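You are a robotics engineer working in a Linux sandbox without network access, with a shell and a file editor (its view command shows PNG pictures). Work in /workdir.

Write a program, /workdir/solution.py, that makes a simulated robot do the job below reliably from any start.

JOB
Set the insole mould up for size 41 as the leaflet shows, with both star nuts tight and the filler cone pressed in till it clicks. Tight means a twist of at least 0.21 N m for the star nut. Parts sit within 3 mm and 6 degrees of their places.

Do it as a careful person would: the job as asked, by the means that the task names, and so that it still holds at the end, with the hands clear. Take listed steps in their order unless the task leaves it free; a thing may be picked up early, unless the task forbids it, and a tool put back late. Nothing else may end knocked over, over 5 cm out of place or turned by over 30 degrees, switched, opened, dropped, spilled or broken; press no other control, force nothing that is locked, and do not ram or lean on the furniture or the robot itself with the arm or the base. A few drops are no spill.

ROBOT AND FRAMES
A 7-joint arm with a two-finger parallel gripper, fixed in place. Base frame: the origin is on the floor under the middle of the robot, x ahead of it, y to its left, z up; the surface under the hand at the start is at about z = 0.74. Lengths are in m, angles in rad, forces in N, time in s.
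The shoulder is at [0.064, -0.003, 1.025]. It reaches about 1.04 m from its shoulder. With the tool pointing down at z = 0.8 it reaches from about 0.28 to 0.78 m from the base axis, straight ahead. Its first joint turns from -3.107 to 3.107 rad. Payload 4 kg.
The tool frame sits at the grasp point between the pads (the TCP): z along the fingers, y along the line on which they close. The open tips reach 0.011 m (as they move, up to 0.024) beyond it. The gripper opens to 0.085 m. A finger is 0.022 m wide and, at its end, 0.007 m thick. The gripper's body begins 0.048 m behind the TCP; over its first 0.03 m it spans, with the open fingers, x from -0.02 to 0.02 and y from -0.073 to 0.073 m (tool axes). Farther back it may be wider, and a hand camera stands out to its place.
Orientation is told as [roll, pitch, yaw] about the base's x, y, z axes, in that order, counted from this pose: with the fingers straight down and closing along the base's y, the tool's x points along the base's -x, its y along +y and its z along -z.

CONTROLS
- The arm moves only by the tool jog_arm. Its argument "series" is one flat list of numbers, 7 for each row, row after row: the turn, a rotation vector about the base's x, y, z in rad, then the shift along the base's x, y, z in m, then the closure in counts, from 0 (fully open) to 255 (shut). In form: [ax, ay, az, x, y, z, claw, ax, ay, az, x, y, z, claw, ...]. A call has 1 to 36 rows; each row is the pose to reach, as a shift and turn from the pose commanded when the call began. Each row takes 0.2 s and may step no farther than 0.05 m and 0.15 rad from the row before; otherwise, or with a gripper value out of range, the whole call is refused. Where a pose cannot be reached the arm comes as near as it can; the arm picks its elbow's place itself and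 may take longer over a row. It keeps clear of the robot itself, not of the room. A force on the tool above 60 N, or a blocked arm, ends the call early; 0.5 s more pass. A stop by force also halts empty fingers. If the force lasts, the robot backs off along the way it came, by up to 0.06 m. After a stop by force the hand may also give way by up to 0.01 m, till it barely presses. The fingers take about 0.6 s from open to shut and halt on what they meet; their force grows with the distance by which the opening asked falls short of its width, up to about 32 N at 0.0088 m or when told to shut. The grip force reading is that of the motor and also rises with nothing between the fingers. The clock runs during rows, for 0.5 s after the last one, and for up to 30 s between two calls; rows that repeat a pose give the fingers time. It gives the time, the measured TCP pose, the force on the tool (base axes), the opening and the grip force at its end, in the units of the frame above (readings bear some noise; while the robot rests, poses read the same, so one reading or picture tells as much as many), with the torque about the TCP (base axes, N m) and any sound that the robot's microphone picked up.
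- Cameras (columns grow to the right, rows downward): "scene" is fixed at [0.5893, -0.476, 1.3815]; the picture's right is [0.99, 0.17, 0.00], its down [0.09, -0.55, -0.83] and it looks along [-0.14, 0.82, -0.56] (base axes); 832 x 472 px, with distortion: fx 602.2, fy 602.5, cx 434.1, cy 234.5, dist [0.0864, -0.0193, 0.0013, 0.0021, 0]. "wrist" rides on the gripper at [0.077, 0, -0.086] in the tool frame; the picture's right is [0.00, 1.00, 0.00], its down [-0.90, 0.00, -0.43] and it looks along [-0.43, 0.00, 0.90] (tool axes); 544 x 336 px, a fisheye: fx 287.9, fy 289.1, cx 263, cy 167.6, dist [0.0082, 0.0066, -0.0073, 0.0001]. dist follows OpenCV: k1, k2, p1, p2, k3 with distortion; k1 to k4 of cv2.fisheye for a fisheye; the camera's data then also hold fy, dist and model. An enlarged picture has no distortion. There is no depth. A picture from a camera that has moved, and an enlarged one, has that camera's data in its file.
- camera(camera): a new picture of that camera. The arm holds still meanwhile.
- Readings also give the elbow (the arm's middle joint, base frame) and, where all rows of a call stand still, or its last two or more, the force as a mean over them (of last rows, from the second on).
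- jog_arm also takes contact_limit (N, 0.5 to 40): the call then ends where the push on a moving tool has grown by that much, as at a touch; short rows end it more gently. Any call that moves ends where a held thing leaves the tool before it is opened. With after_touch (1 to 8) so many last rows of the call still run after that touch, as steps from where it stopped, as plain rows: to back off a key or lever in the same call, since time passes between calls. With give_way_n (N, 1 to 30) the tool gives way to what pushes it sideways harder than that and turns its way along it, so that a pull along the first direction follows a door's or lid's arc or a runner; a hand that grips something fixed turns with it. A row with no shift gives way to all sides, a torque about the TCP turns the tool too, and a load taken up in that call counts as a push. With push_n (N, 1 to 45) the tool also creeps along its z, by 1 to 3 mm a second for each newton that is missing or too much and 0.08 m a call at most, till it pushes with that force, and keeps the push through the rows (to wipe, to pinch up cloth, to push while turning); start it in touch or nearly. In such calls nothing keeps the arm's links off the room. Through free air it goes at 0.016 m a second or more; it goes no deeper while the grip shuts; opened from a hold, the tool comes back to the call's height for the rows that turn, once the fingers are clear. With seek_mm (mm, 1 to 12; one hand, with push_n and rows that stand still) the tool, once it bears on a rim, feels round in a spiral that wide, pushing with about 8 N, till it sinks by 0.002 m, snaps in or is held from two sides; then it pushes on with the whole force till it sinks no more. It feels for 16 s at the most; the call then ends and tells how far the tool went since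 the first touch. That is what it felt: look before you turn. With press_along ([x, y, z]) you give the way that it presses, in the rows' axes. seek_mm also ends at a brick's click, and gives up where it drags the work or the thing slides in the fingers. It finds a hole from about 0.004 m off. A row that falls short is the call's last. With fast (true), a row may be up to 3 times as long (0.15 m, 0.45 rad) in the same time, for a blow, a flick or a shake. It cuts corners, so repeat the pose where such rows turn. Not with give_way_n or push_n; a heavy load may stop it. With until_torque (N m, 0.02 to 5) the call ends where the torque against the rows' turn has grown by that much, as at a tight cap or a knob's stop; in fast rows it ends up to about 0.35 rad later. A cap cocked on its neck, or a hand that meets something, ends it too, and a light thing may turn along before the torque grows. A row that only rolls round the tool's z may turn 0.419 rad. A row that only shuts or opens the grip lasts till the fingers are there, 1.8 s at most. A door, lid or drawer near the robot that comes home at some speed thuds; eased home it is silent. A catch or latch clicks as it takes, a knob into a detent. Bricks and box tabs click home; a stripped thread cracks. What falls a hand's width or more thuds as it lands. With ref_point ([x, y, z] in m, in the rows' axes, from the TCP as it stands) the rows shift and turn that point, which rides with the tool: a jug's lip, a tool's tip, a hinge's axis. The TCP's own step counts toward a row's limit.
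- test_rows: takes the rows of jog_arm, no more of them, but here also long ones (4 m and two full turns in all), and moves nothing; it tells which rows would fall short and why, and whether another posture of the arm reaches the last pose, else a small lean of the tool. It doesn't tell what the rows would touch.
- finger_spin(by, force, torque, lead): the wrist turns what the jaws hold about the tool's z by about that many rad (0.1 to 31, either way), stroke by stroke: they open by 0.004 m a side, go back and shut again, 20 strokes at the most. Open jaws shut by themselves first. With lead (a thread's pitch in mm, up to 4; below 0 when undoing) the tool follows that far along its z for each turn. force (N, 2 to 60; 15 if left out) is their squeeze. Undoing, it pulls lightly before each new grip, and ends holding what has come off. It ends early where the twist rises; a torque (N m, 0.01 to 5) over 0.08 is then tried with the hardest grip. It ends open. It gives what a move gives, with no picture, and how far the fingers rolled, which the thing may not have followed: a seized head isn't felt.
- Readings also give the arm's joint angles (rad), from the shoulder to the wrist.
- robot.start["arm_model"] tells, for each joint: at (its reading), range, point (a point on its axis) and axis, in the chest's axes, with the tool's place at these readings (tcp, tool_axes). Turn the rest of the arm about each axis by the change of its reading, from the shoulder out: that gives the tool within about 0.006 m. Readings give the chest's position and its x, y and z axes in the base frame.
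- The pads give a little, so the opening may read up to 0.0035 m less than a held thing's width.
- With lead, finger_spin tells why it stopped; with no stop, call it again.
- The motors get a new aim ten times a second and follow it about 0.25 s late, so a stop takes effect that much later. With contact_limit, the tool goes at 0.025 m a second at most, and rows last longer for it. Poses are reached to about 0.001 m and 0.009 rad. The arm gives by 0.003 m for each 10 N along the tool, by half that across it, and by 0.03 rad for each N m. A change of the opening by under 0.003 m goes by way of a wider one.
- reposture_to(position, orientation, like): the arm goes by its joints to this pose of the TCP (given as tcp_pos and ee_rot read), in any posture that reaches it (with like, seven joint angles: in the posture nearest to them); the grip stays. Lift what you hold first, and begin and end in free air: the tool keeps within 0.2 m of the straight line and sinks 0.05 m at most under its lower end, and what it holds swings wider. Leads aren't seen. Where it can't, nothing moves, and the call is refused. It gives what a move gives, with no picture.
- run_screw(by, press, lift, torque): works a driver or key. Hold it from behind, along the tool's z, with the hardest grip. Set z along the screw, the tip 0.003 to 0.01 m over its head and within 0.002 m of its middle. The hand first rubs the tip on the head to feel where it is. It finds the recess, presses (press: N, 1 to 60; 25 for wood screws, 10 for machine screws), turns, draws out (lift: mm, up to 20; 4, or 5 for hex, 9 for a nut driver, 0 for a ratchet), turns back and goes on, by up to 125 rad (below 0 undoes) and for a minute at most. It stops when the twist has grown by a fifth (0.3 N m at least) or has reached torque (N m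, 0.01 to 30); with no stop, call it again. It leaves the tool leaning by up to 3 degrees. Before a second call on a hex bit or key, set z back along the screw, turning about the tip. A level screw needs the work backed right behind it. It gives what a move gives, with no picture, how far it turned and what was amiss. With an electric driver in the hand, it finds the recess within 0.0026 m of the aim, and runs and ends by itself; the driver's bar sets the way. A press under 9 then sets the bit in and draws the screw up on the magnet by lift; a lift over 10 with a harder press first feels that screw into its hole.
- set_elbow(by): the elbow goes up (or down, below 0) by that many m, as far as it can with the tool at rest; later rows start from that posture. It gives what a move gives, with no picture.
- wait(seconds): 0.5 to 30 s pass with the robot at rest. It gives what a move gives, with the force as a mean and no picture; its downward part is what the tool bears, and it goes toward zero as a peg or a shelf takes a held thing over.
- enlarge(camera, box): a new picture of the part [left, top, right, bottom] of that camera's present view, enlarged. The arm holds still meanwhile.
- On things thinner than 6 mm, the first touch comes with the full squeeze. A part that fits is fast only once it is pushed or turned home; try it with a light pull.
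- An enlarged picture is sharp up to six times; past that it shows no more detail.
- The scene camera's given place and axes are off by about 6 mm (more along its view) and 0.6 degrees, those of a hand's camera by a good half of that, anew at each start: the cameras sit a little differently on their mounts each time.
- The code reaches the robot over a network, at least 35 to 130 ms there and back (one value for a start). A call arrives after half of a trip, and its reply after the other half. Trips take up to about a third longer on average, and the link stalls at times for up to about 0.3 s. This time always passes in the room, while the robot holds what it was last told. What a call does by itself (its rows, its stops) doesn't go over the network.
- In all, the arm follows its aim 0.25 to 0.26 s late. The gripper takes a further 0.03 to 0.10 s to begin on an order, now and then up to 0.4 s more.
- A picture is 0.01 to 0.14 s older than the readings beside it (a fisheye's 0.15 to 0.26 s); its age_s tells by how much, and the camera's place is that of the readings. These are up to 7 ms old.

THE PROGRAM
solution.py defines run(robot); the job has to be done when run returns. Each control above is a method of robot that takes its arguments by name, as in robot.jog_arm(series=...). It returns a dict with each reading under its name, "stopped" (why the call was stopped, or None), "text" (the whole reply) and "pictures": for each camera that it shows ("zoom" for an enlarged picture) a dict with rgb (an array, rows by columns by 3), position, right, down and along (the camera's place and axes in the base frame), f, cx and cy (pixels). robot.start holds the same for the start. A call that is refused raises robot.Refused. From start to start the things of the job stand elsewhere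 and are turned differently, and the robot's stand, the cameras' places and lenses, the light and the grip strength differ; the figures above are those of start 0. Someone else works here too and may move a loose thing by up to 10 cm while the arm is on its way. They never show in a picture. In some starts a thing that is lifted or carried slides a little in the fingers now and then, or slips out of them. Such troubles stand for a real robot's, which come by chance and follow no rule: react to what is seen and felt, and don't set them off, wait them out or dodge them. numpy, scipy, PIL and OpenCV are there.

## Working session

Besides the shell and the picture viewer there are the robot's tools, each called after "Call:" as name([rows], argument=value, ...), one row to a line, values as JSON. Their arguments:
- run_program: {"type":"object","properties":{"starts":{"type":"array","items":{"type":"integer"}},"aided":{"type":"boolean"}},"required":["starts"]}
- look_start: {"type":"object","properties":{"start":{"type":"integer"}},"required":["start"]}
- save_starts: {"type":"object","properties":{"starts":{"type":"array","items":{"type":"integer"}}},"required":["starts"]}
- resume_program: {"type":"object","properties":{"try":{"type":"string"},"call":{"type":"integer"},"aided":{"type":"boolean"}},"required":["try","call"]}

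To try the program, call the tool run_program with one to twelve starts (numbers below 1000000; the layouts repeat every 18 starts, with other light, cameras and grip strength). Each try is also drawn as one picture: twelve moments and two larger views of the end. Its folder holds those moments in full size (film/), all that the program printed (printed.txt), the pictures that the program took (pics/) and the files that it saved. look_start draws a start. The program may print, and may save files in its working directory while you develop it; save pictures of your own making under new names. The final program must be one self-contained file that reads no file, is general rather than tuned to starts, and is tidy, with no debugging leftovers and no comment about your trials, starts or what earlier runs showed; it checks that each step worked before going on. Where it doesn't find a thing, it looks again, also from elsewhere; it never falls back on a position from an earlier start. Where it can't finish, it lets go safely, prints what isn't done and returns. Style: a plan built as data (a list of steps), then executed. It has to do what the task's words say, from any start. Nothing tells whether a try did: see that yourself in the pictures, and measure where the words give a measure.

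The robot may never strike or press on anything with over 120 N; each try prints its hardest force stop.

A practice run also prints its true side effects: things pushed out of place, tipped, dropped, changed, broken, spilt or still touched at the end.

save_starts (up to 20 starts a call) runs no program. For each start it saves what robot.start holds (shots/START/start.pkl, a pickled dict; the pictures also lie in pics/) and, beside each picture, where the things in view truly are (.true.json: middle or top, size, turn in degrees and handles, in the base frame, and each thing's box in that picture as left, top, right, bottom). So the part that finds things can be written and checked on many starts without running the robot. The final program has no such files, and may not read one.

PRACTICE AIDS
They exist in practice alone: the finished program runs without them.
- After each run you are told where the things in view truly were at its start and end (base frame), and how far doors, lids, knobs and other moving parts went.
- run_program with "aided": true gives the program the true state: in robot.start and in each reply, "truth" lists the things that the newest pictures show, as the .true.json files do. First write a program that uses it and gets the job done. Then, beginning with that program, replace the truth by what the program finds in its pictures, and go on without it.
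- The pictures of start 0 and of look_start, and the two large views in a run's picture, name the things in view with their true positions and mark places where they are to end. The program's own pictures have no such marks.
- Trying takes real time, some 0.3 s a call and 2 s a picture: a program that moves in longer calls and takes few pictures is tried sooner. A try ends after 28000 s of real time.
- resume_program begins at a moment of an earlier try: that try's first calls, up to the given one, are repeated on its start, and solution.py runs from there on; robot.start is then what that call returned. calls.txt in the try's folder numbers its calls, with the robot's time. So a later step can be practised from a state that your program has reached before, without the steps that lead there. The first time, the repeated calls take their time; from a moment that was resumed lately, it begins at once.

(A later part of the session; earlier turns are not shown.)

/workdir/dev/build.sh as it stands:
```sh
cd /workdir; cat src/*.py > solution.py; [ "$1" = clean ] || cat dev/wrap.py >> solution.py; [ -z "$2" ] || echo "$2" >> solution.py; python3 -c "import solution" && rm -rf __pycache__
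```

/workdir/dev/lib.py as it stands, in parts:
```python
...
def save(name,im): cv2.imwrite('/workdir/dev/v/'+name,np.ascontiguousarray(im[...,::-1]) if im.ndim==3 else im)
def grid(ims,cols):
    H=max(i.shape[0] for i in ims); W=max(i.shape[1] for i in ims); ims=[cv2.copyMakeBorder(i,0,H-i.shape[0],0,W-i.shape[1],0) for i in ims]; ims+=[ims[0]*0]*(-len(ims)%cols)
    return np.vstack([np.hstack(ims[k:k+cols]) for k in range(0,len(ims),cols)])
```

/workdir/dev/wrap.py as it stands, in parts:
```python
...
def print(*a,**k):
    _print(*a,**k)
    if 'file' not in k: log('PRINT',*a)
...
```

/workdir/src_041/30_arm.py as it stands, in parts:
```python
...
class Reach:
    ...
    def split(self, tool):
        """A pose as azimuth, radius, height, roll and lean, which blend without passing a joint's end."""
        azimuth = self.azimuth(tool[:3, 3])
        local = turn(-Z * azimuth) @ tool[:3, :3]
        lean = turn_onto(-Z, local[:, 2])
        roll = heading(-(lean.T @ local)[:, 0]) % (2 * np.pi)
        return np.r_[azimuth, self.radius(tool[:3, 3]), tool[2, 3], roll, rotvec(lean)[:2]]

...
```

Call:
run_program(starts=[0,1,4,6,11,13], aided=true)

```text
start 0: the program ran to its end; ended at 1490 s after 657 calls; force stops 0; side effects: none; picture: runs/042_start0/film.png
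truly, at the start (base frame, m): insole mould middle [0.426, 0.403, 0.767], turned -72.0 degrees; heel core middle [0.686, 0.071, 0.747], turned 23.0 degrees; arch core middle [0.806, 0.274, 0.747], turned 42.0 degrees; gold size plug middle [0.607, 0.083, 0.765], turned -45.0 degrees; ball core middle [0.582, 0.207, 0.765], turned -45.0 degrees; toe core middle [0.706, 0.247, 0.765], turned -152.0 degrees; guide pin middle [0.674, 0.306, 0.767], turned 135.0 degrees; guide pin middle [0.745, 0.235, 0.767], turned 135.0 degrees; clear mould plate middle [0.164, 0.685, 0.783], turned 45.0 degrees; star nut middle [0.179, 0.544, 0.758], turned -87.0 degrees; star nut middle [0.592, 0.476, 0.749], turned -64.0 degrees; filler cone middle [0.805, 0.144, 0.764], turned 7.0 degrees; grey size plug middle [0.564, 0.126, 0.765], turned -45.0 degrees
truly, at the end (base frame, m): insole mould middle [0.426, 0.403, 0.767], turned -72.0 degrees; heel core middle [0.395, 0.494, 0.761], turned 100.0 degrees; arch core middle [0.41, 0.44, 0.761], turned -72.0 degrees; gold size plug middle [0.427, 0.389, 0.761], turned -72.0 degrees; ball core middle [0.445, 0.348, 0.761], turned -72.0 degrees; toe core middle [0.465, 0.307, 0.761], turned -151.0 degrees; guide pin middle [0.336, 0.515, 0.79], turned -38.0 degrees; guide pin middle [0.42, 0.262, 0.776], turned 142.0 degrees; clear mould plate middle [0.426, 0.403, 0.789], turned -71.0 degrees; star nut middle [0.48, 0.421, 0.788], turned -90.0 degrees; star nut middle [0.372, 0.385, 0.788], turned -150.0 degrees; filler cone middle [0.448, 0.323, 0.795], turned 21.0 degrees; grey size plug middle [0.564, 0.126, 0.765], turned -45.0 degrees; mould parts board middle [0.639, 0.2, 0.749], turned -45.0 degrees; mould leaflet middle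 [0.655, 0.621, 0.873], turned -45.0 degrees
setback: the heel core left the fingers
setback: the size plug 41 left the fingers
setback: the hand met something on its way
setback: the ball core left the fingers
setback: the guide pin left the fingers
setback: the star nut left the fingers
setback: the star nut left the fingers
setback: the star nut left the fingers
setback: the filler cone left the fingers
done: the mould is set up for size 41
t=1490 calls=657

start 1: the program ran to its end; ended at 1342 s after 567 calls; force stops 0; side effects: none; picture: runs/042_start1/film.png
truly, at the start (base frame, m): insole mould middle [0.4, 0.369, 0.767], turned -137.0 degrees; heel core middle [0.577, 0.365, 0.747], turned 63.0 degrees; arch core middle [0.681, 0.103, 0.747], turned -70.0 degrees; gold size plug middle [0.528, 0.074, 0.765], turned -45.0 degrees; ball core middle [0.502, 0.198, 0.765], turned -45.0 degrees; toe core middle [0.702, 0.209, 0.765], turned 8.0 degrees; guide pin middle [0.594, 0.297, 0.767], turned 135.0 degrees; guide pin middle [0.665, 0.227, 0.767], turned 135.0 degrees; clear mould plate middle [0.055, 0.728, 0.768], turned -44.0 degrees; star nut middle [0.266, 0.525, 0.749], turned 26.0 degrees; star nut middle [0.189, 0.419, 0.749], turned -125.0 degrees; filler cone middle [0.655, 0.368, 0.755], turned -56.0 degrees; mould lid board middle [0.147, 0.635, 0.751], turned -45.0 degrees
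truly, at the end (base frame, m): insole mould middle [0.4, 0.369, 0.767], turned -137.0 degrees; heel core middle [0.471, 0.434, 0.761], turned 90.0 degrees; arch core middle [0.428, 0.399, 0.761], turned -137.0 degrees; gold size plug middle [0.387, 0.361, 0.761], turned -138.0 degrees; ball core middle [0.357, 0.328, 0.761], turned 43.0 degrees; toe core middle [0.329, 0.293, 0.761], turned -83.0 degrees; guide pin middle [0.463, 0.495, 0.776], turned -47.0 degrees; guide pin middle [0.269, 0.316, 0.776], turned 131.0 degrees; clear mould plate middle [0.4, 0.368, 0.789], turned -138.0 degrees; star nut middle [0.361, 0.411, 0.788], turned 25.0 degrees; star nut middle [0.439, 0.327, 0.788], turned -159.0 degrees; filler cone middle [0.336, 0.315, 0.795], turned 83.0 degrees; grey size plug middle [0.485, 0.116, 0.765], turned -45.0 degrees; mould parts board middle [0.559, 0.191, 0.749], turned -45.0 degrees; mould leaflet middle [0.629, 0.593, 0.873], turned -34.0 degrees; mould lid board middle [0.147, 0.635, 0.751], turned -45.0 degrees
setback: the arch core left the fingers
setback: the size plug 41 left the fingers
setback: the toe core left the fingers
setback: the guide pin left the fingers
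setback: the star nut left the fingers
setback: the star nut left the fingers
setback: the star nut left the fingers
setback: the filler cone left the fingers
setback: the filler cone left the fingers
done: the mould is set up for size 41
t=1342 calls=567

start 4: the program ran to its end; ended at 1625 s after 720 calls; force stops 0; side effects: none; picture: runs/042_start4/film.png
truly, at the start (base frame, m): insole mould middle [0.449, 0.423, 0.767], turned -56.0 degrees; heel core middle [0.471, 0.202, 0.747], turned -68.0 degrees; arch core middle [0.635, 0.239, 0.765], turned 37.0 degrees; gold size plug middle [0.607, 0.083, 0.765], turned -45.0 degrees; ball core middle [0.582, 0.207, 0.765], turned -45.0 degrees; toe core middle [0.767, 0.333, 0.747], turned 42.0 degrees; guide pin middle [0.674, 0.306, 0.767], turned 135.0 degrees; guide pin middle [0.745, 0.235, 0.767], turned 135.0 degrees; clear mould plate middle [0.145, 0.684, 0.783], turned 56.0 degrees; star nut middle [0.443, 0.622, 0.749], turned -53.0 degrees; star nut middle [0.335, 0.316, 0.749], turned 48.0 degrees; filler cone middle [0.817, 0.249, 0.764], turned -50.0 degrees; mould lid board middle [0.18, 0.661, 0.751], turned -34.0 degrees
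truly, at the end (base frame, m): insole mould middle [0.449, 0.423, 0.767], turned -56.0 degrees; heel core middle [0.395, 0.502, 0.761], turned 75.0 degrees; arch core middle [0.423, 0.454, 0.761], turned -56.0 degrees; gold size plug middle [0.455, 0.41, 0.761], turned -56.0 degrees; ball core middle [0.483, 0.375, 0.761], turned -55.0 degrees; toe core middle [0.513, 0.341, 0.761], turned 71.0 degrees; guide pin middle [0.333, 0.504, 0.776], turned 125.0 degrees; guide pin middle [0.482, 0.286, 0.776], turned 136.0 degrees; clear mould plate middle [0.448, 0.424, 0.789], turned -55.0 degrees; star nut middle [0.496, 0.455, 0.788], turned -75.0 degrees; star nut middle [0.402, 0.391, 0.788], turned 46.0 degrees; filler cone middle [0.492, 0.354, 0.795], turned 3.0 degrees; mould parts board middle [0.639, 0.2, 0.749], turned -45.0 degrees; mould leaflet middle [0.614, 0.667, 0.873], turned -43.0 degrees; grey size plug middle [0.564, 0.126, 0.765], turned -45.0 degrees; mould lid board middle [0.18, 0.661, 0.751], turned -34.0 degrees
setback: the heel core left the fingers
setback: the size plug 41 left the fingers
setback: the toe core left the fingers
setback: the guide pin left the fingers
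setback: the star nut left the fingers
setback: the star nut left the fingers
setback: the star nut left the fingers
setback: the filler cone left the fingers
done: the mould is set up for size 41
t=1625 calls=720

start 6: the program ran to its end; ended at 1379 s after 627 calls; force stops 0; side effects: none; picture: runs/042_start6/film.png
truly, at the start (base frame, m): insole mould middle [0.422, 0.46, 0.767], turned -56.0 degrees; heel core middle [0.339, 0.27, 0.747], turned -115.0 degrees; arch core middle [0.621, 0.37, 0.75], turned 132.0 degrees; gold size plug middle [0.536, 0.083, 0.765], turned -45.0 degrees; ball core middle [0.511, 0.207, 0.765], turned -45.0 degrees; toe core middle [0.236, 0.359, 0.747], turned 56.0 degrees; guide pin middle [0.603, 0.306, 0.767], turned 135.0 degrees; guide pin middle [0.674, 0.235, 0.767], turned 135.0 degrees; clear mould plate middle [0.115, 0.679, 0.783], turned 43.0 degrees; star nut middle [0.295, 0.636, 0.758], turned 26.0 degrees; star nut middle [0.152, 0.567, 0.758], turned 126.0 degrees; filler cone middle [0.458, 0.085, 0.764], turned -51.0 degrees; mould lid board middle [0.144, 0.649, 0.751], turned -47.0 degrees
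truly, at the end (base frame, m): insole mould middle [0.422, 0.46, 0.767], turned -56.0 degrees; heel core middle [0.368, 0.539, 0.761], turned -141.0 degrees; arch core middle [0.396, 0.491, 0.761], turned -56.0 degrees; gold size plug middle [0.427, 0.447, 0.761], turned -55.0 degrees; ball core middle [0.456, 0.411, 0.761], turned -56.0 degrees; toe core middle [0.486, 0.378, 0.761], turned 37.0 degrees; guide pin middle [0.306, 0.541, 0.776], turned 125.0 degrees; guide pin middle [0.455, 0.323, 0.776], turned 139.0 degrees; clear mould plate middle [0.421, 0.461, 0.789], turned -56.0 degrees; star nut middle [0.375, 0.428, 0.788], turned -16.0 degrees; star nut middle [0.469, 0.492, 0.788], turned 106.0 degrees; filler cone middle [0.465, 0.39, 0.795], turned -124.0 degrees; mould parts board middle [0.568, 0.2, 0.749], turned -45.0 degrees; grey size plug middle [0.494, 0.126, 0.765], turned -45.0 degrees; mould leaflet middle [0.577, 0.627, 0.873], turned -48.0 degrees
setback: the arch core left the fingers
setback: the heel core left the fingers
setback: the size plug 41 left the fingers
setback: the toe core left the fingers
setback: the guide pin left the fingers
setback: the star nut left the fingers
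setback: the star nut left the fingers
setback: the star nut left the fingers
setback: the filler cone left the fingers
setback: the filler cone left the fingers
done: the mould is set up for size 41
t=1379 calls=627

start 11: the program ran to its end; ended at 1512 s after 678 calls; force stops 0; side effects: none; picture: runs/042_start11/film.png
truly, at the start (base frame, m): insole mould middle [0.455, 0.377, 0.767], turned -42.0 degrees; heel core middle [0.38, 0.204, 0.747], turned -140.0 degrees; arch core middle [0.681, 0.177, 0.765], turned -29.0 degrees; gold size plug middle [0.588, 0.008, 0.765], turned -49.0 degrees; ball core middle [0.572, 0.133, 0.765], turned -49.0 degrees; toe core middle [0.309, 0.303, 0.747], turned 46.0 degrees; guide pin middle [0.671, 0.225, 0.767], turned 131.0 degrees; guide pin middle [0.736, 0.15, 0.767], turned 131.0 degrees; clear mould plate middle [0.182, 0.604, 0.783], turned 43.0 degrees; star nut middle [0.284, 0.383, 0.749], turned 11.0 degrees; star nut middle [0.218, 0.328, 0.749], turned -25.0 degrees; filler cone middle [0.848, 0.239, 0.764], turned -91.0 degrees; grey size plug middle [0.549, 0.053, 0.765], turned -49.0 degrees; mould parts board middle [0.628, 0.122, 0.749], turned -49.0 degrees; mould lid board middle [0.21, 0.574, 0.751], turned -47.0 degrees; mould leaflet middle [0.608, 0.593, 0.873], turned -49.0 degrees
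truly, at the end (base frame, m): insole mould middle [0.455, 0.378, 0.767], turned -42.0 degrees; heel core middle [0.384, 0.442, 0.761], turned -136.0 degrees; arch core middle [0.423, 0.402, 0.761], turned -42.0 degrees; gold size plug middle [0.464, 0.366, 0.761], turned -43.0 degrees; ball core middle [0.499, 0.339, 0.761], turned -42.0 degrees; toe core middle [0.536, 0.313, 0.761], turned 76.0 degrees; guide pin middle [0.324, 0.43, 0.776], turned 115.0 degrees; guide pin middle [0.519, 0.252, 0.776], turned 135.0 degrees; clear mould plate middle [0.456, 0.377, 0.789], turned -42.0 degrees; star nut middle [0.417, 0.335, 0.788], turned 62.0 degrees; star nut middle [0.493, 0.42, 0.788], turned -61.0 degrees; filler cone middle [0.515, 0.319, 0.795], turned -88.0 degrees; mould parts board middle [0.628, 0.122, 0.749], turned -49.0 degrees; mould leaflet middle [0.608, 0.593, 0.873], turned -49.0 degrees; grey size plug middle [0.549, 0.053, 0.765], turned -49.0 degrees; mould lid board middle [0.21, 0.574, 0.751], turned -47.0 degrees
setback: the arch core left the fingers
setback: the size plug 41 left the fingers
setback: the toe core left the fingers
setback: the guide pin left the fingers
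setback: the guide pin is not in sight
setback: the star nut left the fingers
setback: the star nut left the fingers
setback: the filler cone left the fingers
setback: the filler cone left the fingers
done: the mould is set up for size 41
t=1512 calls=678

start 13: the program ran to its end; ended at 1568 s after 697 calls; force stops 0; side effects: none; picture: runs/042_start13/film.png
truly, at the start (base frame, m): insole mould middle [0.495, 0.39, 0.767], turned -47.0 degrees; heel core middle [0.654, 0.392, 0.747], turned 0.0 degrees; arch core middle [0.752, 0.301, 0.747], turned -31.0 degrees; gold size plug middle [0.633, 0.049, 0.765], turned -43.0 degrees; ball core middle [0.604, 0.172, 0.765], turned -43.0 degrees; toe core middle [0.423, 0.177, 0.747], turned 84.0 degrees; guide pin middle [0.692, 0.274, 0.767], turned 137.0 degrees; guide pin middle [0.765, 0.206, 0.767], turned 137.0 degrees; clear mould plate middle [0.225, 0.627, 0.783], turned 39.0 degrees; star nut middle [0.37, 0.31, 0.749], turned -151.0 degrees; star nut middle [0.283, 0.512, 0.758], turned 12.0 degrees; filler cone middle [0.839, 0.269, 0.755], turned 167.0 degrees; mould lid board middle [0.252, 0.594, 0.751], turned -51.0 degrees
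truly, at the end (base frame, m): insole mould middle [0.495, 0.39, 0.767], turned -47.0 degrees; heel core middle [0.429, 0.46, 0.761], turned -9.0 degrees; arch core middle [0.465, 0.417, 0.761], turned 133.0 degrees; gold size plug middle [0.502, 0.377, 0.761], turned -47.0 degrees; ball core middle [0.535, 0.348, 0.761], turned -47.0 degrees; toe core middle [0.571, 0.318, 0.761], turned 106.0 degrees; guide pin middle [0.368, 0.452, 0.776], turned 155.0 degrees; guide pin middle [0.548, 0.259, 0.776], turned 133.0 degrees; clear mould plate middle [0.494, 0.391, 0.789], turned -47.0 degrees; star nut middle [0.453, 0.351, 0.788], turned 177.0 degrees; star nut middle [0.536, 0.429, 0.788], turned -7.0 degrees; filler cone middle [0.886, 0.401, 0.755], turned -38.0 degrees; mould parts board middle [0.66, 0.167, 0.749], turned -43.0 degrees; grey size plug middle [0.589, 0.09, 0.765], turned -43.0 degrees; upturned shoe middle [1.066, 0.246, 0.82], turned -45.0 degrees; mould leaflet middle [0.726, 0.567, 0.873], turned -55.0 degrees
setback: the arch core left the fingers
setback: the heel core left the fingers
setback: the size plug 41 left the fingers
setback: the toe core left the fingers
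setback: the guide pin left the fingers
setback: the star nut left the fingers
setback: the star nut left the fingers
setback: the filler cone left the fingers
setback: the filler cone is not in sight
setback: the filler cone is not in sight
setback: the filler cone is not in sight
setback: the filler cone is not in sight
setback: the filler cone is not in sight
step failed g filler cone
^
  File "solution.py", line 2218, in carry_out
    ok=_co(w,action,args)
  File "solution.py", line 2080, in carry_out
    action(worker, *arguments)
    ~~~~~~^^^^^^^^^^^^^^^^^^^^
  File "solution.py", line 2123, in g
    try: r=f(self,*a,**k)
           ~^^^^^^^^^^^^^
  File "solution.py", line 2025, in click
    self.straddle(self.seated_part(seat).position + 30 * MM * Z, 30 * MM)
                  ^^^^^^^^^^^^^^^^^^^^^^^^^^^^^^^
AttributeError: 'NoneType' object has no attribute 'position'

t=1568 calls=697
```

```bash
cd /workdir; sh dev/build.sh clean
```

```text
(no output)
```

```bash
cd /workdir; awk '/PRINT setback: the guide pin left/{p=1} /place star nut/{p=0} p' runs/042_start0/trace.txt | grep -E "guide pin|press|lower|feel|sits|GRIP|settle" | grep -v "examine\|locate" | sed -E 's/ +/ /g' | cut -c1-150 | head -48; echo; awk '/PRINT setback: the filler cone left/{p=1} /PRINT setback: the filler cone is not/{p=0} p' runs/042_start13/trace.txt | grep -E "recognise|examine f" | sed -E 's/ +/ /g; s/filler cone\([^)]*\)//' | cut -c1-130 | head -24
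```

```text
 529 #314 PRINT setback: the guide pin left the fingers
 531 #316 place guide pin
 534 #319 recognise guide pin 1 q0.22 (521.2 394.8 762.5 y-0.1 t0.0) err[-93.8 17.8 17.5] y59 t90
 539 #323 recognise guide pin 1 q0.83 (615.5 378.1 745.0 y148.4 t90.0) err[0.5 1.1 0. ] y59 t90
 550 #328 recognise guide pin 3 q0.89 (615.5 378.0 745.0 y148.6 t90.0) err[0.5 1. 0. ] y59 t90
 550 #328 is_home guide pin(615.5 378.0 745.0 y148.6 t90.0) guide pin
 550 #328 choose_move guide pin(615.5 378.0 745.0 y148.6 t90.0) guide pin True
 550 #328 pick guide pin(615.5 378.0 745.0 y148.6 t90.0) Move(c5.01 w10 lean>45 goal(336.8 512.9 776.5 y123.2 t0.0))
 557 #331 confirm guide pin(615.5 378.0 745.0 y148.6 t90.0)
 557 #332 fit confirm guide pin s0.73 d [ 0.1 -0.3 -0. ] [0. 0. 1.3] err[0.6 0.6 0. ] y59 t90
 565 #338 settle 4 [ 1.7 -0.7 -0.2] [-3.2 0. 2. ] w16.9
 567 #340 insert guide pin
 576 #345 fit measure_grip guide pin s0.96 d [ 0. 0.1 -0. ] [-0. 0. 0.3] err[-0.4 0.3 0.3] y-43 t179
 576 #345 GRIP [ 0. 0.1 -0. ] [-0. 0. 0.3] err[-0.4 0.3 0.3] y-43 t179
 576 #345 settle 0 [-0.4 -0.2 -0.2] [-4.3 0.4 -1.1] w10.0
 576 #345 press (337.0 512.4 776.5 y123.2 t0.0) 0.0150
 576 #345 lower (337.0 512.4 776.5 y123.2 t0.0) 3
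 579 #346 -> lower 0.0128
 579 #346 lower (337.0 512.4 776.5 y123.2 t0.0) 3
 583 #347 -> lower 0.0001
 583 #347 -> press 0.0001
 586 #350 sits guide pin(337.3 512.1 776.5 y123.2 t0.0) .
 586 #350 fit sits guide pin s0.84 d [-0.3 1. -0. ] [-0. 0. -1.1] err[-0. 0.1 0.5] y-43 t180
 586 #350 -> sits True
 586 #350 place guide pin
 586 #350 is_home guide pin(744.8 235.5 767.5 y0.7 t0.0) guide pin
 586 #350 choose_move guide pin(744.8 235.5 767.5 y0.7 t0.0) guide pin True
 586 #350 pick guide pin(744.8 235.5 767.5 y0.7 t0.0) Move(c0.39 w10 lean>5 goal(419.3 262.1 776.5 y3.2 t0.0))
 593 #353 confirm guide pin(744.8 235.5 767.5 y0.7 t0.0)
 593 #354 fit confirm guide pin s0.86 d [-0.1 -0.1 0. ] [ 0. -0. -2.2] err[-0.2 0.4 0.5] y135 t0
 601 #360 settle 4 [ 0.7 -0.2 0.8] [-1. 3.7 -4.5] w22.9
 603 #362 insert guide pin
 610 #367 fit measure_grip guide pin s1.00 d [ 0.1 -0.1 -0. ] [-0. 0. -0.] err[-0.1 -0.4 -0.5] y139 t0
 610 #367 GRIP [ 0.1 -0.1 -0. ] [-0. 0. -0.] err[-0.1 -0.4 -0.5] y139 t0
 613 #370 settle 3 [-0.1 -0.3 -0.3] [-4.8 1.3 8.8] w9.7
 613 #370 press (419.8 262.6 776.5 y3.2 t0.0) 0.0150
 613 #370 lower (419.8 262.6 776.5 y3.2 t0.0) 3
 617 #371 -> lower 0.0051
 617 #371 lower (419.8 262.6 776.5 y3.2 t0.0) 3
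 619 #372 -> lower -0.0002
 619 #372 -> press -0.0002
 622 #375 sits guide pin(419.4 262.2 776.5 y3.2 t0.0) .
 622 #375 fit sits guide pin s0.94 d [ 0.2 -0. -0. ] [ 0. -0. -2.4] err[0.6 0.2 0.5] y140 t0
 622 #375 -> sits True
 622 #375 check arch core heel core size plug 41 toe core ball core guide pin guide pin
 625 #377 sits guide pin(337.0 513.1 776.5 y122.2 t0.0) .
 625 #377 fit sits guide pin s0.90 d [ 0.1 -0.4 0. ] [-0. -0. -0.4] err[ 0.1 -0.2 0.5] y-43 t180
 625 #377 -> sits True

1322 #569 examine  [824.6 277.6 750. ] 0.0280 True
1324 #571 recognise filler cone 1 q0.07 (815.6 260.2 755.5 y-133.4 t75.0) err[ -70.4 -140.8 0.5] y-38 t75
1326 #573 examine  [824.6 277.6 750. ] 0.0700 True
1328 #575 recognise filler cone 1 q0.08 (783.2 231.6 773.5 y54.2 t75.0) err[-102.8 -169.4 18.5] y-38 t75
1345 #585 examine  [320. 680. 756.] 0.0280 True
1350 #587 recognise filler cone 1 q0.10 (340.0 696.6 778.5 y-140.6 t75.0) err[-546. 295.6 23.5] y-38 t75
1350 #587 examine  [768.6 374.6 750. ] 0.0700 True
1354 #589 recognise filler cone 1 q0.08 (744.9 332.7 755.5 y-131.9 t75.0) err[-141.1 -68.3 0.5] y-38 t75
1354 #589 examine  [712.6 277.6 750. ] 0.0700 True
1360 #591 recognise filler cone 1 q0.12 (651.8 319.1 794.5 y-142.5 t75.0) err[-234.2 -81.9 39.5] y-38 t75
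1360 #591 examine  [768.6 180.6 750. ] 0.0700 True
1366 #593 recognise filler cone 1 q0.07 (804.7 205.3 782.5 y0.0 t0.0) err[ -81.3 -195.7 27.5] y-38 t75
1366 #593 examine  [880.6 180.6 750. ] 0.0700 True
1370 #595 recognise filler cone 1 q0.08 (812.0 194.1 773.5 y50.1 t75.0) err[ -74. -206.9 18.5] y-38 t75
```

```bash
cd /workdir; awk '/place clear plate/{p=1} /place star nut/{p=0} p' runs/042_start0/trace.txt | awk '/insert/{p=1} p' | sed -E 's/ +/ /g; s/stopped in row ([0-9]+):[^[]*/row \1 /' | cut -c1-150 | head -34; grep -n "guide pin" runs/042_start0/trace.txt | tail -3 | cut -c1-140; ls runs/042_start0/pics/*.png | sed 's/.*\///; s/.png//' | awk -F_ '$1>395 && $1<470' | tr '\n' ' '
```

```text
 652 #401 insert clear plate
 658 #402 mould_is_in_place
 658 #403 fit mould_is_in_place mould s0.99 d [ 0.6 -0.7 0. ] [ 0. 0. -0.] err[ 0.2 -0.6 -27. ] y-72 t0
 658 #403 -> mould_is_in_place True
 658 #403 hover (425.6 403.1 789.0 y-71.8 t0.0) 0.0300 mould(425.6 403.1 740.0 y-71.8 t0.0)
 661 #406 fit measure_grip clear plate s0.40 d [-1.1 -0.2 -0. ] [-0. 0. 0.1] err[ 0. 2. -1.8] y-72 t0
 661 #406 GRIP [-1.1 -0.2 -0. ] [-0. 0. 0.1] err[ 0. 2. -1.8] y-72 t0
 661 #406 fit hover mould s0.85 d [ 0.8 -0.3 0. ] [-0. -0. -0.] err[ 0.4 -0.2 -27. ] y-72 t0
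 666 #410 settle 4 [ 0.8 -0.1 0.1] [ 5.4 -0.3 6.5] w15.8
 666 #410 -> hover (426.4 402.8 789.0 y-71.8 t0.0)
 666 #410 press (426.4 402.8 789.0 y-71.8 t0.0) 0.0300
 666 #410 lower (426.4 402.8 789.0 y-71.8 t0.0) 3
 670 #411 * jog_arm {'contact_limit': 3} row 15 [426.7 403. 834.4] F [-0.6, -0.2, -4.1] w15.8
 670 #411 -> lower 0.0260
 670 #411 lower (426.4 402.8 789.0 y-71.8 t0.0) 3
 671 #412 * jog_arm {'contact_limit': 3} row 4 [426.8 402.6 833.5] F [-0.6, 0.0, -3.0] w15.8
 671 #412 -> lower 0.0251
 671 #412 lower (426.4 402.8 789.0 y-71.8 t0.0) 5
 673 #413 * jog_arm {'contact_limit': 5} row 5 [426.1 403.1 830.9] F [-0.4, 0.7, -2.9] w15.8
 673 #413 -> lower 0.0225
 673 #413 lower (426.4 402.8 789.0 y-71.8 t0.0) 8
 674 #414 * jog_arm {'contact_limit': 8} row 6 [426.1 402.9 830. ] F [-0.6, 2.8, -2.7] w15.8
 674 #414 -> lower 0.0216
 674 #414 lower (426.4 402.8 789.0 y-71.8 t0.0) 10
 678 #415 * jog_arm {'contact_limit': 10} row 13 [425.9 404.1 821.4] F [-1.2, 2.9, -5.5] w15.8
 678 #415 -> lower 0.0130
 678 #415 -> press 0.0130
 679 #416 mould_is_in_place
 679 #417 fit mould_is_in_place mould s0.96 d [ 0.7 -0.8 -0. ] [ 0. 0. -0.] err[ 0.3 -0.7 -27. ] y-72 t0
 679 #417 -> mould_is_in_place True
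 679 #417 hover (425.6 403.1 789.0 y-71.8 t0.0) 0.0300 mould(425.6 403.1 740.0 y-71.8 t0.0)
 682 #420 fit measure_grip clear plate s0.24 d [-0.8 -0.1 0. ] [-0. 0. -0.2] err[-0.9 2.7 -2.7] y-71 t6
 682 #420 GRIP [ 0.5 -0.2 -1.2] [-0.3 6.1 0.3] err[-0.3 1.4 -1.5] y-71 t6
 682 #420 fit hover mould s0.98 d [ 0.3 0.1 -0. ] [ 0. 0. -0.] err[ -0.1 0.2 -27. ] y-72 t0
461: 625 #377   fit sits guide pin s0.90 d [ 0.1 -0.4  0. ] [-0.  -0.  -0.4] err[ 0.1 -0.2  0.5] y-43 t180
478: 635 #389  sits guide pin(419.6 262.2 776.5 y0.8 t0.0) .
479: 635 #389   fit sits guide pin s0.96 d [-0.3 -0.   0. ] [ 0.  -0.  -0.3] err[0.3 0.2 0.5] y140 t0
399_zoom 410_wrist 413_zoom 421_zoom 423_zoom 425_zoom 428_zoom 430_zoom 432_zoom 434_zoom 436_zoom 440_wrist 450_wrist 453_wrist 465_wrist 468_wrist 
```

```bash
cd /workdir; awk '$1>=682 && $1<=725' runs/042_start0/trace.txt | sed -E 's/ +/ /g; s/stopped in row ([0-9]+):[^[]*/row \1 /' | grep -v "#41[0-9]\|lower (" | cut -c1-140 | head -30; python - <<'EOF'
exec(open('/workdir/dev/lib.py').read())
fs=['468_wrist','453_wrist']+[f.split('/')[-1][:-4] for f in sorted(glob.glob('/workdir/runs/042_start0/pics/*.png')) if 468<int(f.split('/')[-1][:3])<500 and 'wrist' in f][:2]
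print(fs); save('s6.png',grid([cv2.imread(f'/workdir/runs/042_start0/pics/{f}.png')[...,::-1] for f in fs],2))
EOF
```

```text
 682 #420 fit measure_grip clear plate s0.24 d [-0.8 -0.1 0. ] [-0. 0. -0.2] err[-0.9 2.7 -2.7] y-71 t6
 682 #420 GRIP [ 0.5 -0.2 -1.2] [-0.3 6.1 0.3] err[-0.3 1.4 -1.5] y-71 t6
 682 #420 fit hover mould s0.98 d [ 0.3 0.1 -0. ] [ 0. 0. -0.] err[ -0.1 0.2 -27. ] y-72 t0
 687 #424 settle 4 [ 0.5 0.5 -0.7] [3.9 7.5 2.1] w15.8
 687 #424 -> hover (425.9 403.2 789.0 y-71.8 t0.0)
 687 #424 press (425.9 403.2 789.0 y-71.8 t0.0) 0.0300
 695 #425 * jog_arm {'contact_limit': 3} row 35 [426.2 401.4 806.1] F [-0.1, -0.8, -4.2] w15.8
 695 #425 -> lower -0.0009
 695 #425 -> press -0.0009
 695 #425 -> insert (425.9 403.7 789.0 y-71.8 t0.0)
 695 #425 let_go
 698 #428 sits clear plate(425.9 403.7 789.0 y-71.8 t0.0) .
 698 #428 fit sits clear plate s0.59 d [ 0.5 -1.3 -0. ] [-0. 0. -0.4] err[ 0.4 -0.7 -0. ] y-71 t0
 698 #428 -> sits True
 698 #428 place star nut
 698 #428 is_home star nut(591.7 476.3 749.5 y-4.2 t0.0) star nut
 698 #428 -> is_home False
 698 #428 choose_move star nut(591.7 476.3 749.5 y-4.2 t0.0) star nut True
 698 #428 -> choose_move [Move(c0.44 w29 lean>5 goal(371.4 385.3 795.8 y-11.8 t0.0)) True]
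 698 #428 pick star nut(591.7 476.3 749.5 y-4.2 t0.0) Move(c0.44 w29 lean>5 goal(371.4 385.3 795.8 y-11.8 t0.0))
 706 #431 confirm star nut(591.7 476.3 749.5 y-4.2 t0.0)
 706 #432 fit confirm star nut s0.96 d [ 0.4 -0.4 -0. ] [ 0. -0. -0.1] err[ 0. -0. 0.5] y-64 t0
 706 #432 -> confirm True
 711 #436 settle 2 [-0.2 0. -0.4] [-3.1 -1.5 -1. ] w42.3
 714 #438 -> pick True
 714 #438 insert star nut
 718 #440 INJECTED DROP 9 15
 718 #440 PRINT setback: the star nut left the fingers
 718 #440 free_hand
 718 #440 let_go
['468_wrist', '453_wrist', '477_wrist', '496_wrist']
```

View /workdir/dev/v/s6.png

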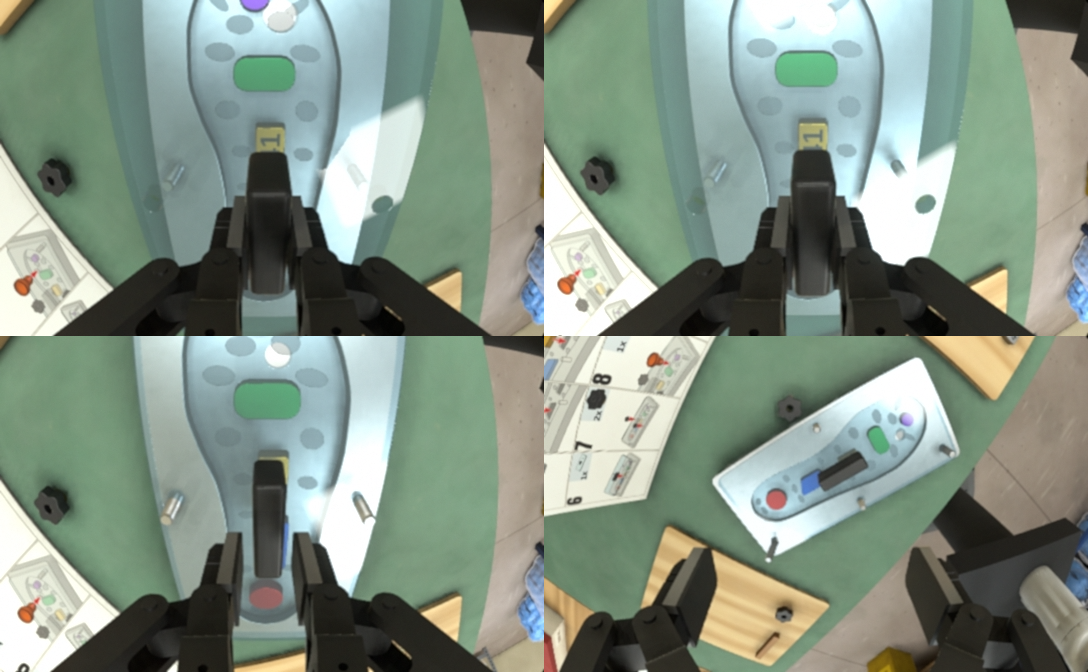

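```bash
cd /workdir; cat > dev/u3.py <<'EOF'
import glob,re,sys,numpy as np
num=lambda s:np.array(re.findall(r'-?\d+\.?\d*',s),float)
R=[]
for f in sorted(glob.glob(sys.argv[1]+'/trace.txt')):
    t=open(f).read(); a=t.find('insert clear plate')
    if a<0: continue
    b=t.find('sits clear plate',a); seg=t[a:b]
    m=re.search(r'fit measure_grip clear plate s([\d.]+) d \[(.*?)\] \[.*?\] err\[(.*?)\] y(-?\d+)',seg); c=re.findall(r'fit confirm clear plate s([\d.]+) d \[.*?\] \[.*?\] err\[(.*?)\] y(-?\d+)',t[:a])
    s=re.search(r'fit sits clear plate s([\d.]+) d \[(.*?)\]',t[b:])
    if not m or not c or not s or 'left the fingers' in seg: continue
    loc=lambda e,y:np.array([[np.cos(y),np.sin(y)],[-np.sin(y),np.cos(y)]])@e[:2]
    y=np.radians(float(m[4])); e=loc(num(m[3]),y); ec=loc(num(c[-1][1]),np.radians(float(c[-1][2])))
    low=[round(float(x)*1e3) for x in re.findall(r'-> lower (-?[\d.]+)',seg)]
    R.append((ec[0],e[0],num(m[2])[0],e[1]))
    print(f[5:-10],'confirm x%.1f | grip s%s dx%.1f err x%.1f y%.1f'%(ec[0],m[1],num(m[2])[0],*e),low)
R=np.array(R); print('rms confirm x %.2f, after grip x %.2f, dx %.2f, y %.2f'%tuple(np.sqrt((R**2).mean(0))))
EOF
python dev/u3.py 'runs/0[234]*' | tail -42
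```

```text
020_start54 confirm x0.4 | grip s0.18 dx-0.3 err x0.8 y-0.2 [24, 0]
020_start57 confirm x-0.1 | grip s0.41 dx-0.4 err x-0.7 y-0.5 [26, 3, -2]
020_start58 confirm x-1.2 | grip s0.31 dx-0.7 err x-2.4 y0.2 [-1]
020_start59 confirm x-0.1 | grip s0.39 dx-1.6 err x-1.5 y0.4 [8, 0]
020_start61 confirm x1.8 | grip s0.44 dx-0.5 err x2.9 y0.5 [28, 28, 28, 28, 28, 29, 30, -1]
020_start62 confirm x-1.2 | grip s0.38 dx-1.4 err x-2.8 y0.2 [23, 23, 23, 23, 22, 30, 30, -1]
020_start64 confirm x-0.8 | grip s0.43 dx-0.6 err x-1.3 y-0.3 [22, 18, 13, 13, 13, 0]
020_start65 confirm x0.3 | grip s0.50 dx0.7 err x1.2 y-0.4 [-1]
020_start67 confirm x-0.1 | grip s0.54 dx1.1 err x1.2 y0.5 [-1]
020_start68 confirm x-1.4 | grip s0.34 dx-0.9 err x-2.2 y0.6 [27, 10, -2]
020_start69 confirm x-0.5 | grip s0.49 dx-1.6 err x-1.9 y1.0 [2, 2, 0]
020_start71 confirm x1.7 | grip s0.46 dx-0.6 err x1.9 y-0.4 [22, 23, 22, -1]
021_start73 confirm x-0.6 | grip s0.48 dx-0.4 err x0.3 y-0.3 [-1]
021_start88 confirm x-2.1 | grip s0.37 dx-0.3 err x-1.9 y0.0 [28, 28, 27, 27, 27, 23, 23, 23, 22, 22, -2]
022_start73 confirm x0.1 | grip s0.31 dx-0.3 err x0.4 y-0.6 [-1]
022_start74 confirm x0.4 | grip s0.56 dx-1.4 err x1.9 y-0.7 [-1]
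022_start77 confirm x0.5 | grip s0.50 dx1.5 err x2.0 y0.3 [0]
022_start80 confirm x1.9 | grip s0.48 dx-0.3 err x2.2 y-0.3 [25, 22, -2]
031_start40 confirm x1.3 | grip s0.45 dx-0.7 err x1.9 y-0.6 [8, -2]
031_start41 confirm x-0.9 | grip s0.41 dx1.6 err x-0.3 y0.0 [16, 14, -1]
031_start43 confirm x2.9 | grip s0.32 dx-0.3 err x3.9 y0.2 [29, 29, 29, 28, 27, 18, -1]
031_start44 confirm x-1.4 | grip s0.34 dx-0.8 err x-2.7 y0.1 [2, 0]
031_start47 confirm x0.4 | grip s0.56 dx0.6 err x1.5 y-0.4 [0]
041_start10 confirm x2.2 | grip s0.39 dx-0.5 err x2.7 y0.4 [23, 23, 23, 23, 22, 22, 22, 22, 22, 22, -2]
041_start15 confirm x0.0 | grip s0.52 dx0.2 err x0.3 y0.3 [-1]
041_start3 confirm x1.2 | grip s0.56 dx-1.5 err x2.4 y0.1 [24, 24, 24, 23, -1]
041_start8 confirm x1.4 | grip s0.47 dx-0.5 err x2.4 y-0.2 [23, 23, 23, 23, 23, 23, 23, 23, 22, 22, 0]
042_start0 confirm x-0.6 | grip s0.40 dx-1.1 err x-1.9 y0.6 [26, 25, 22, 22, 13, -1]
042_start1 confirm x-0.4 | grip s0.52 dx-0.8 err x-0.5 y-0.6 [-1]
042_start11 confirm x-0.5 | grip s0.59 dx0.7 err x-0.3 y0.3 [-1]
042_start13 confirm x-0.7 | grip s0.43 dx1.0 err x0.1 y0.2 [-2]
042_start4 confirm x0.6 | grip s0.60 dx-1.4 err x1.2 y-0.7 [12, 3, -1]
042_start6 confirm x0.1 | grip s0.62 dx-1.4 err x1.0 y0.1 [-1]
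rms confirm x 1.15, after grip x 1.84, dx 0.96, y 0.43
```

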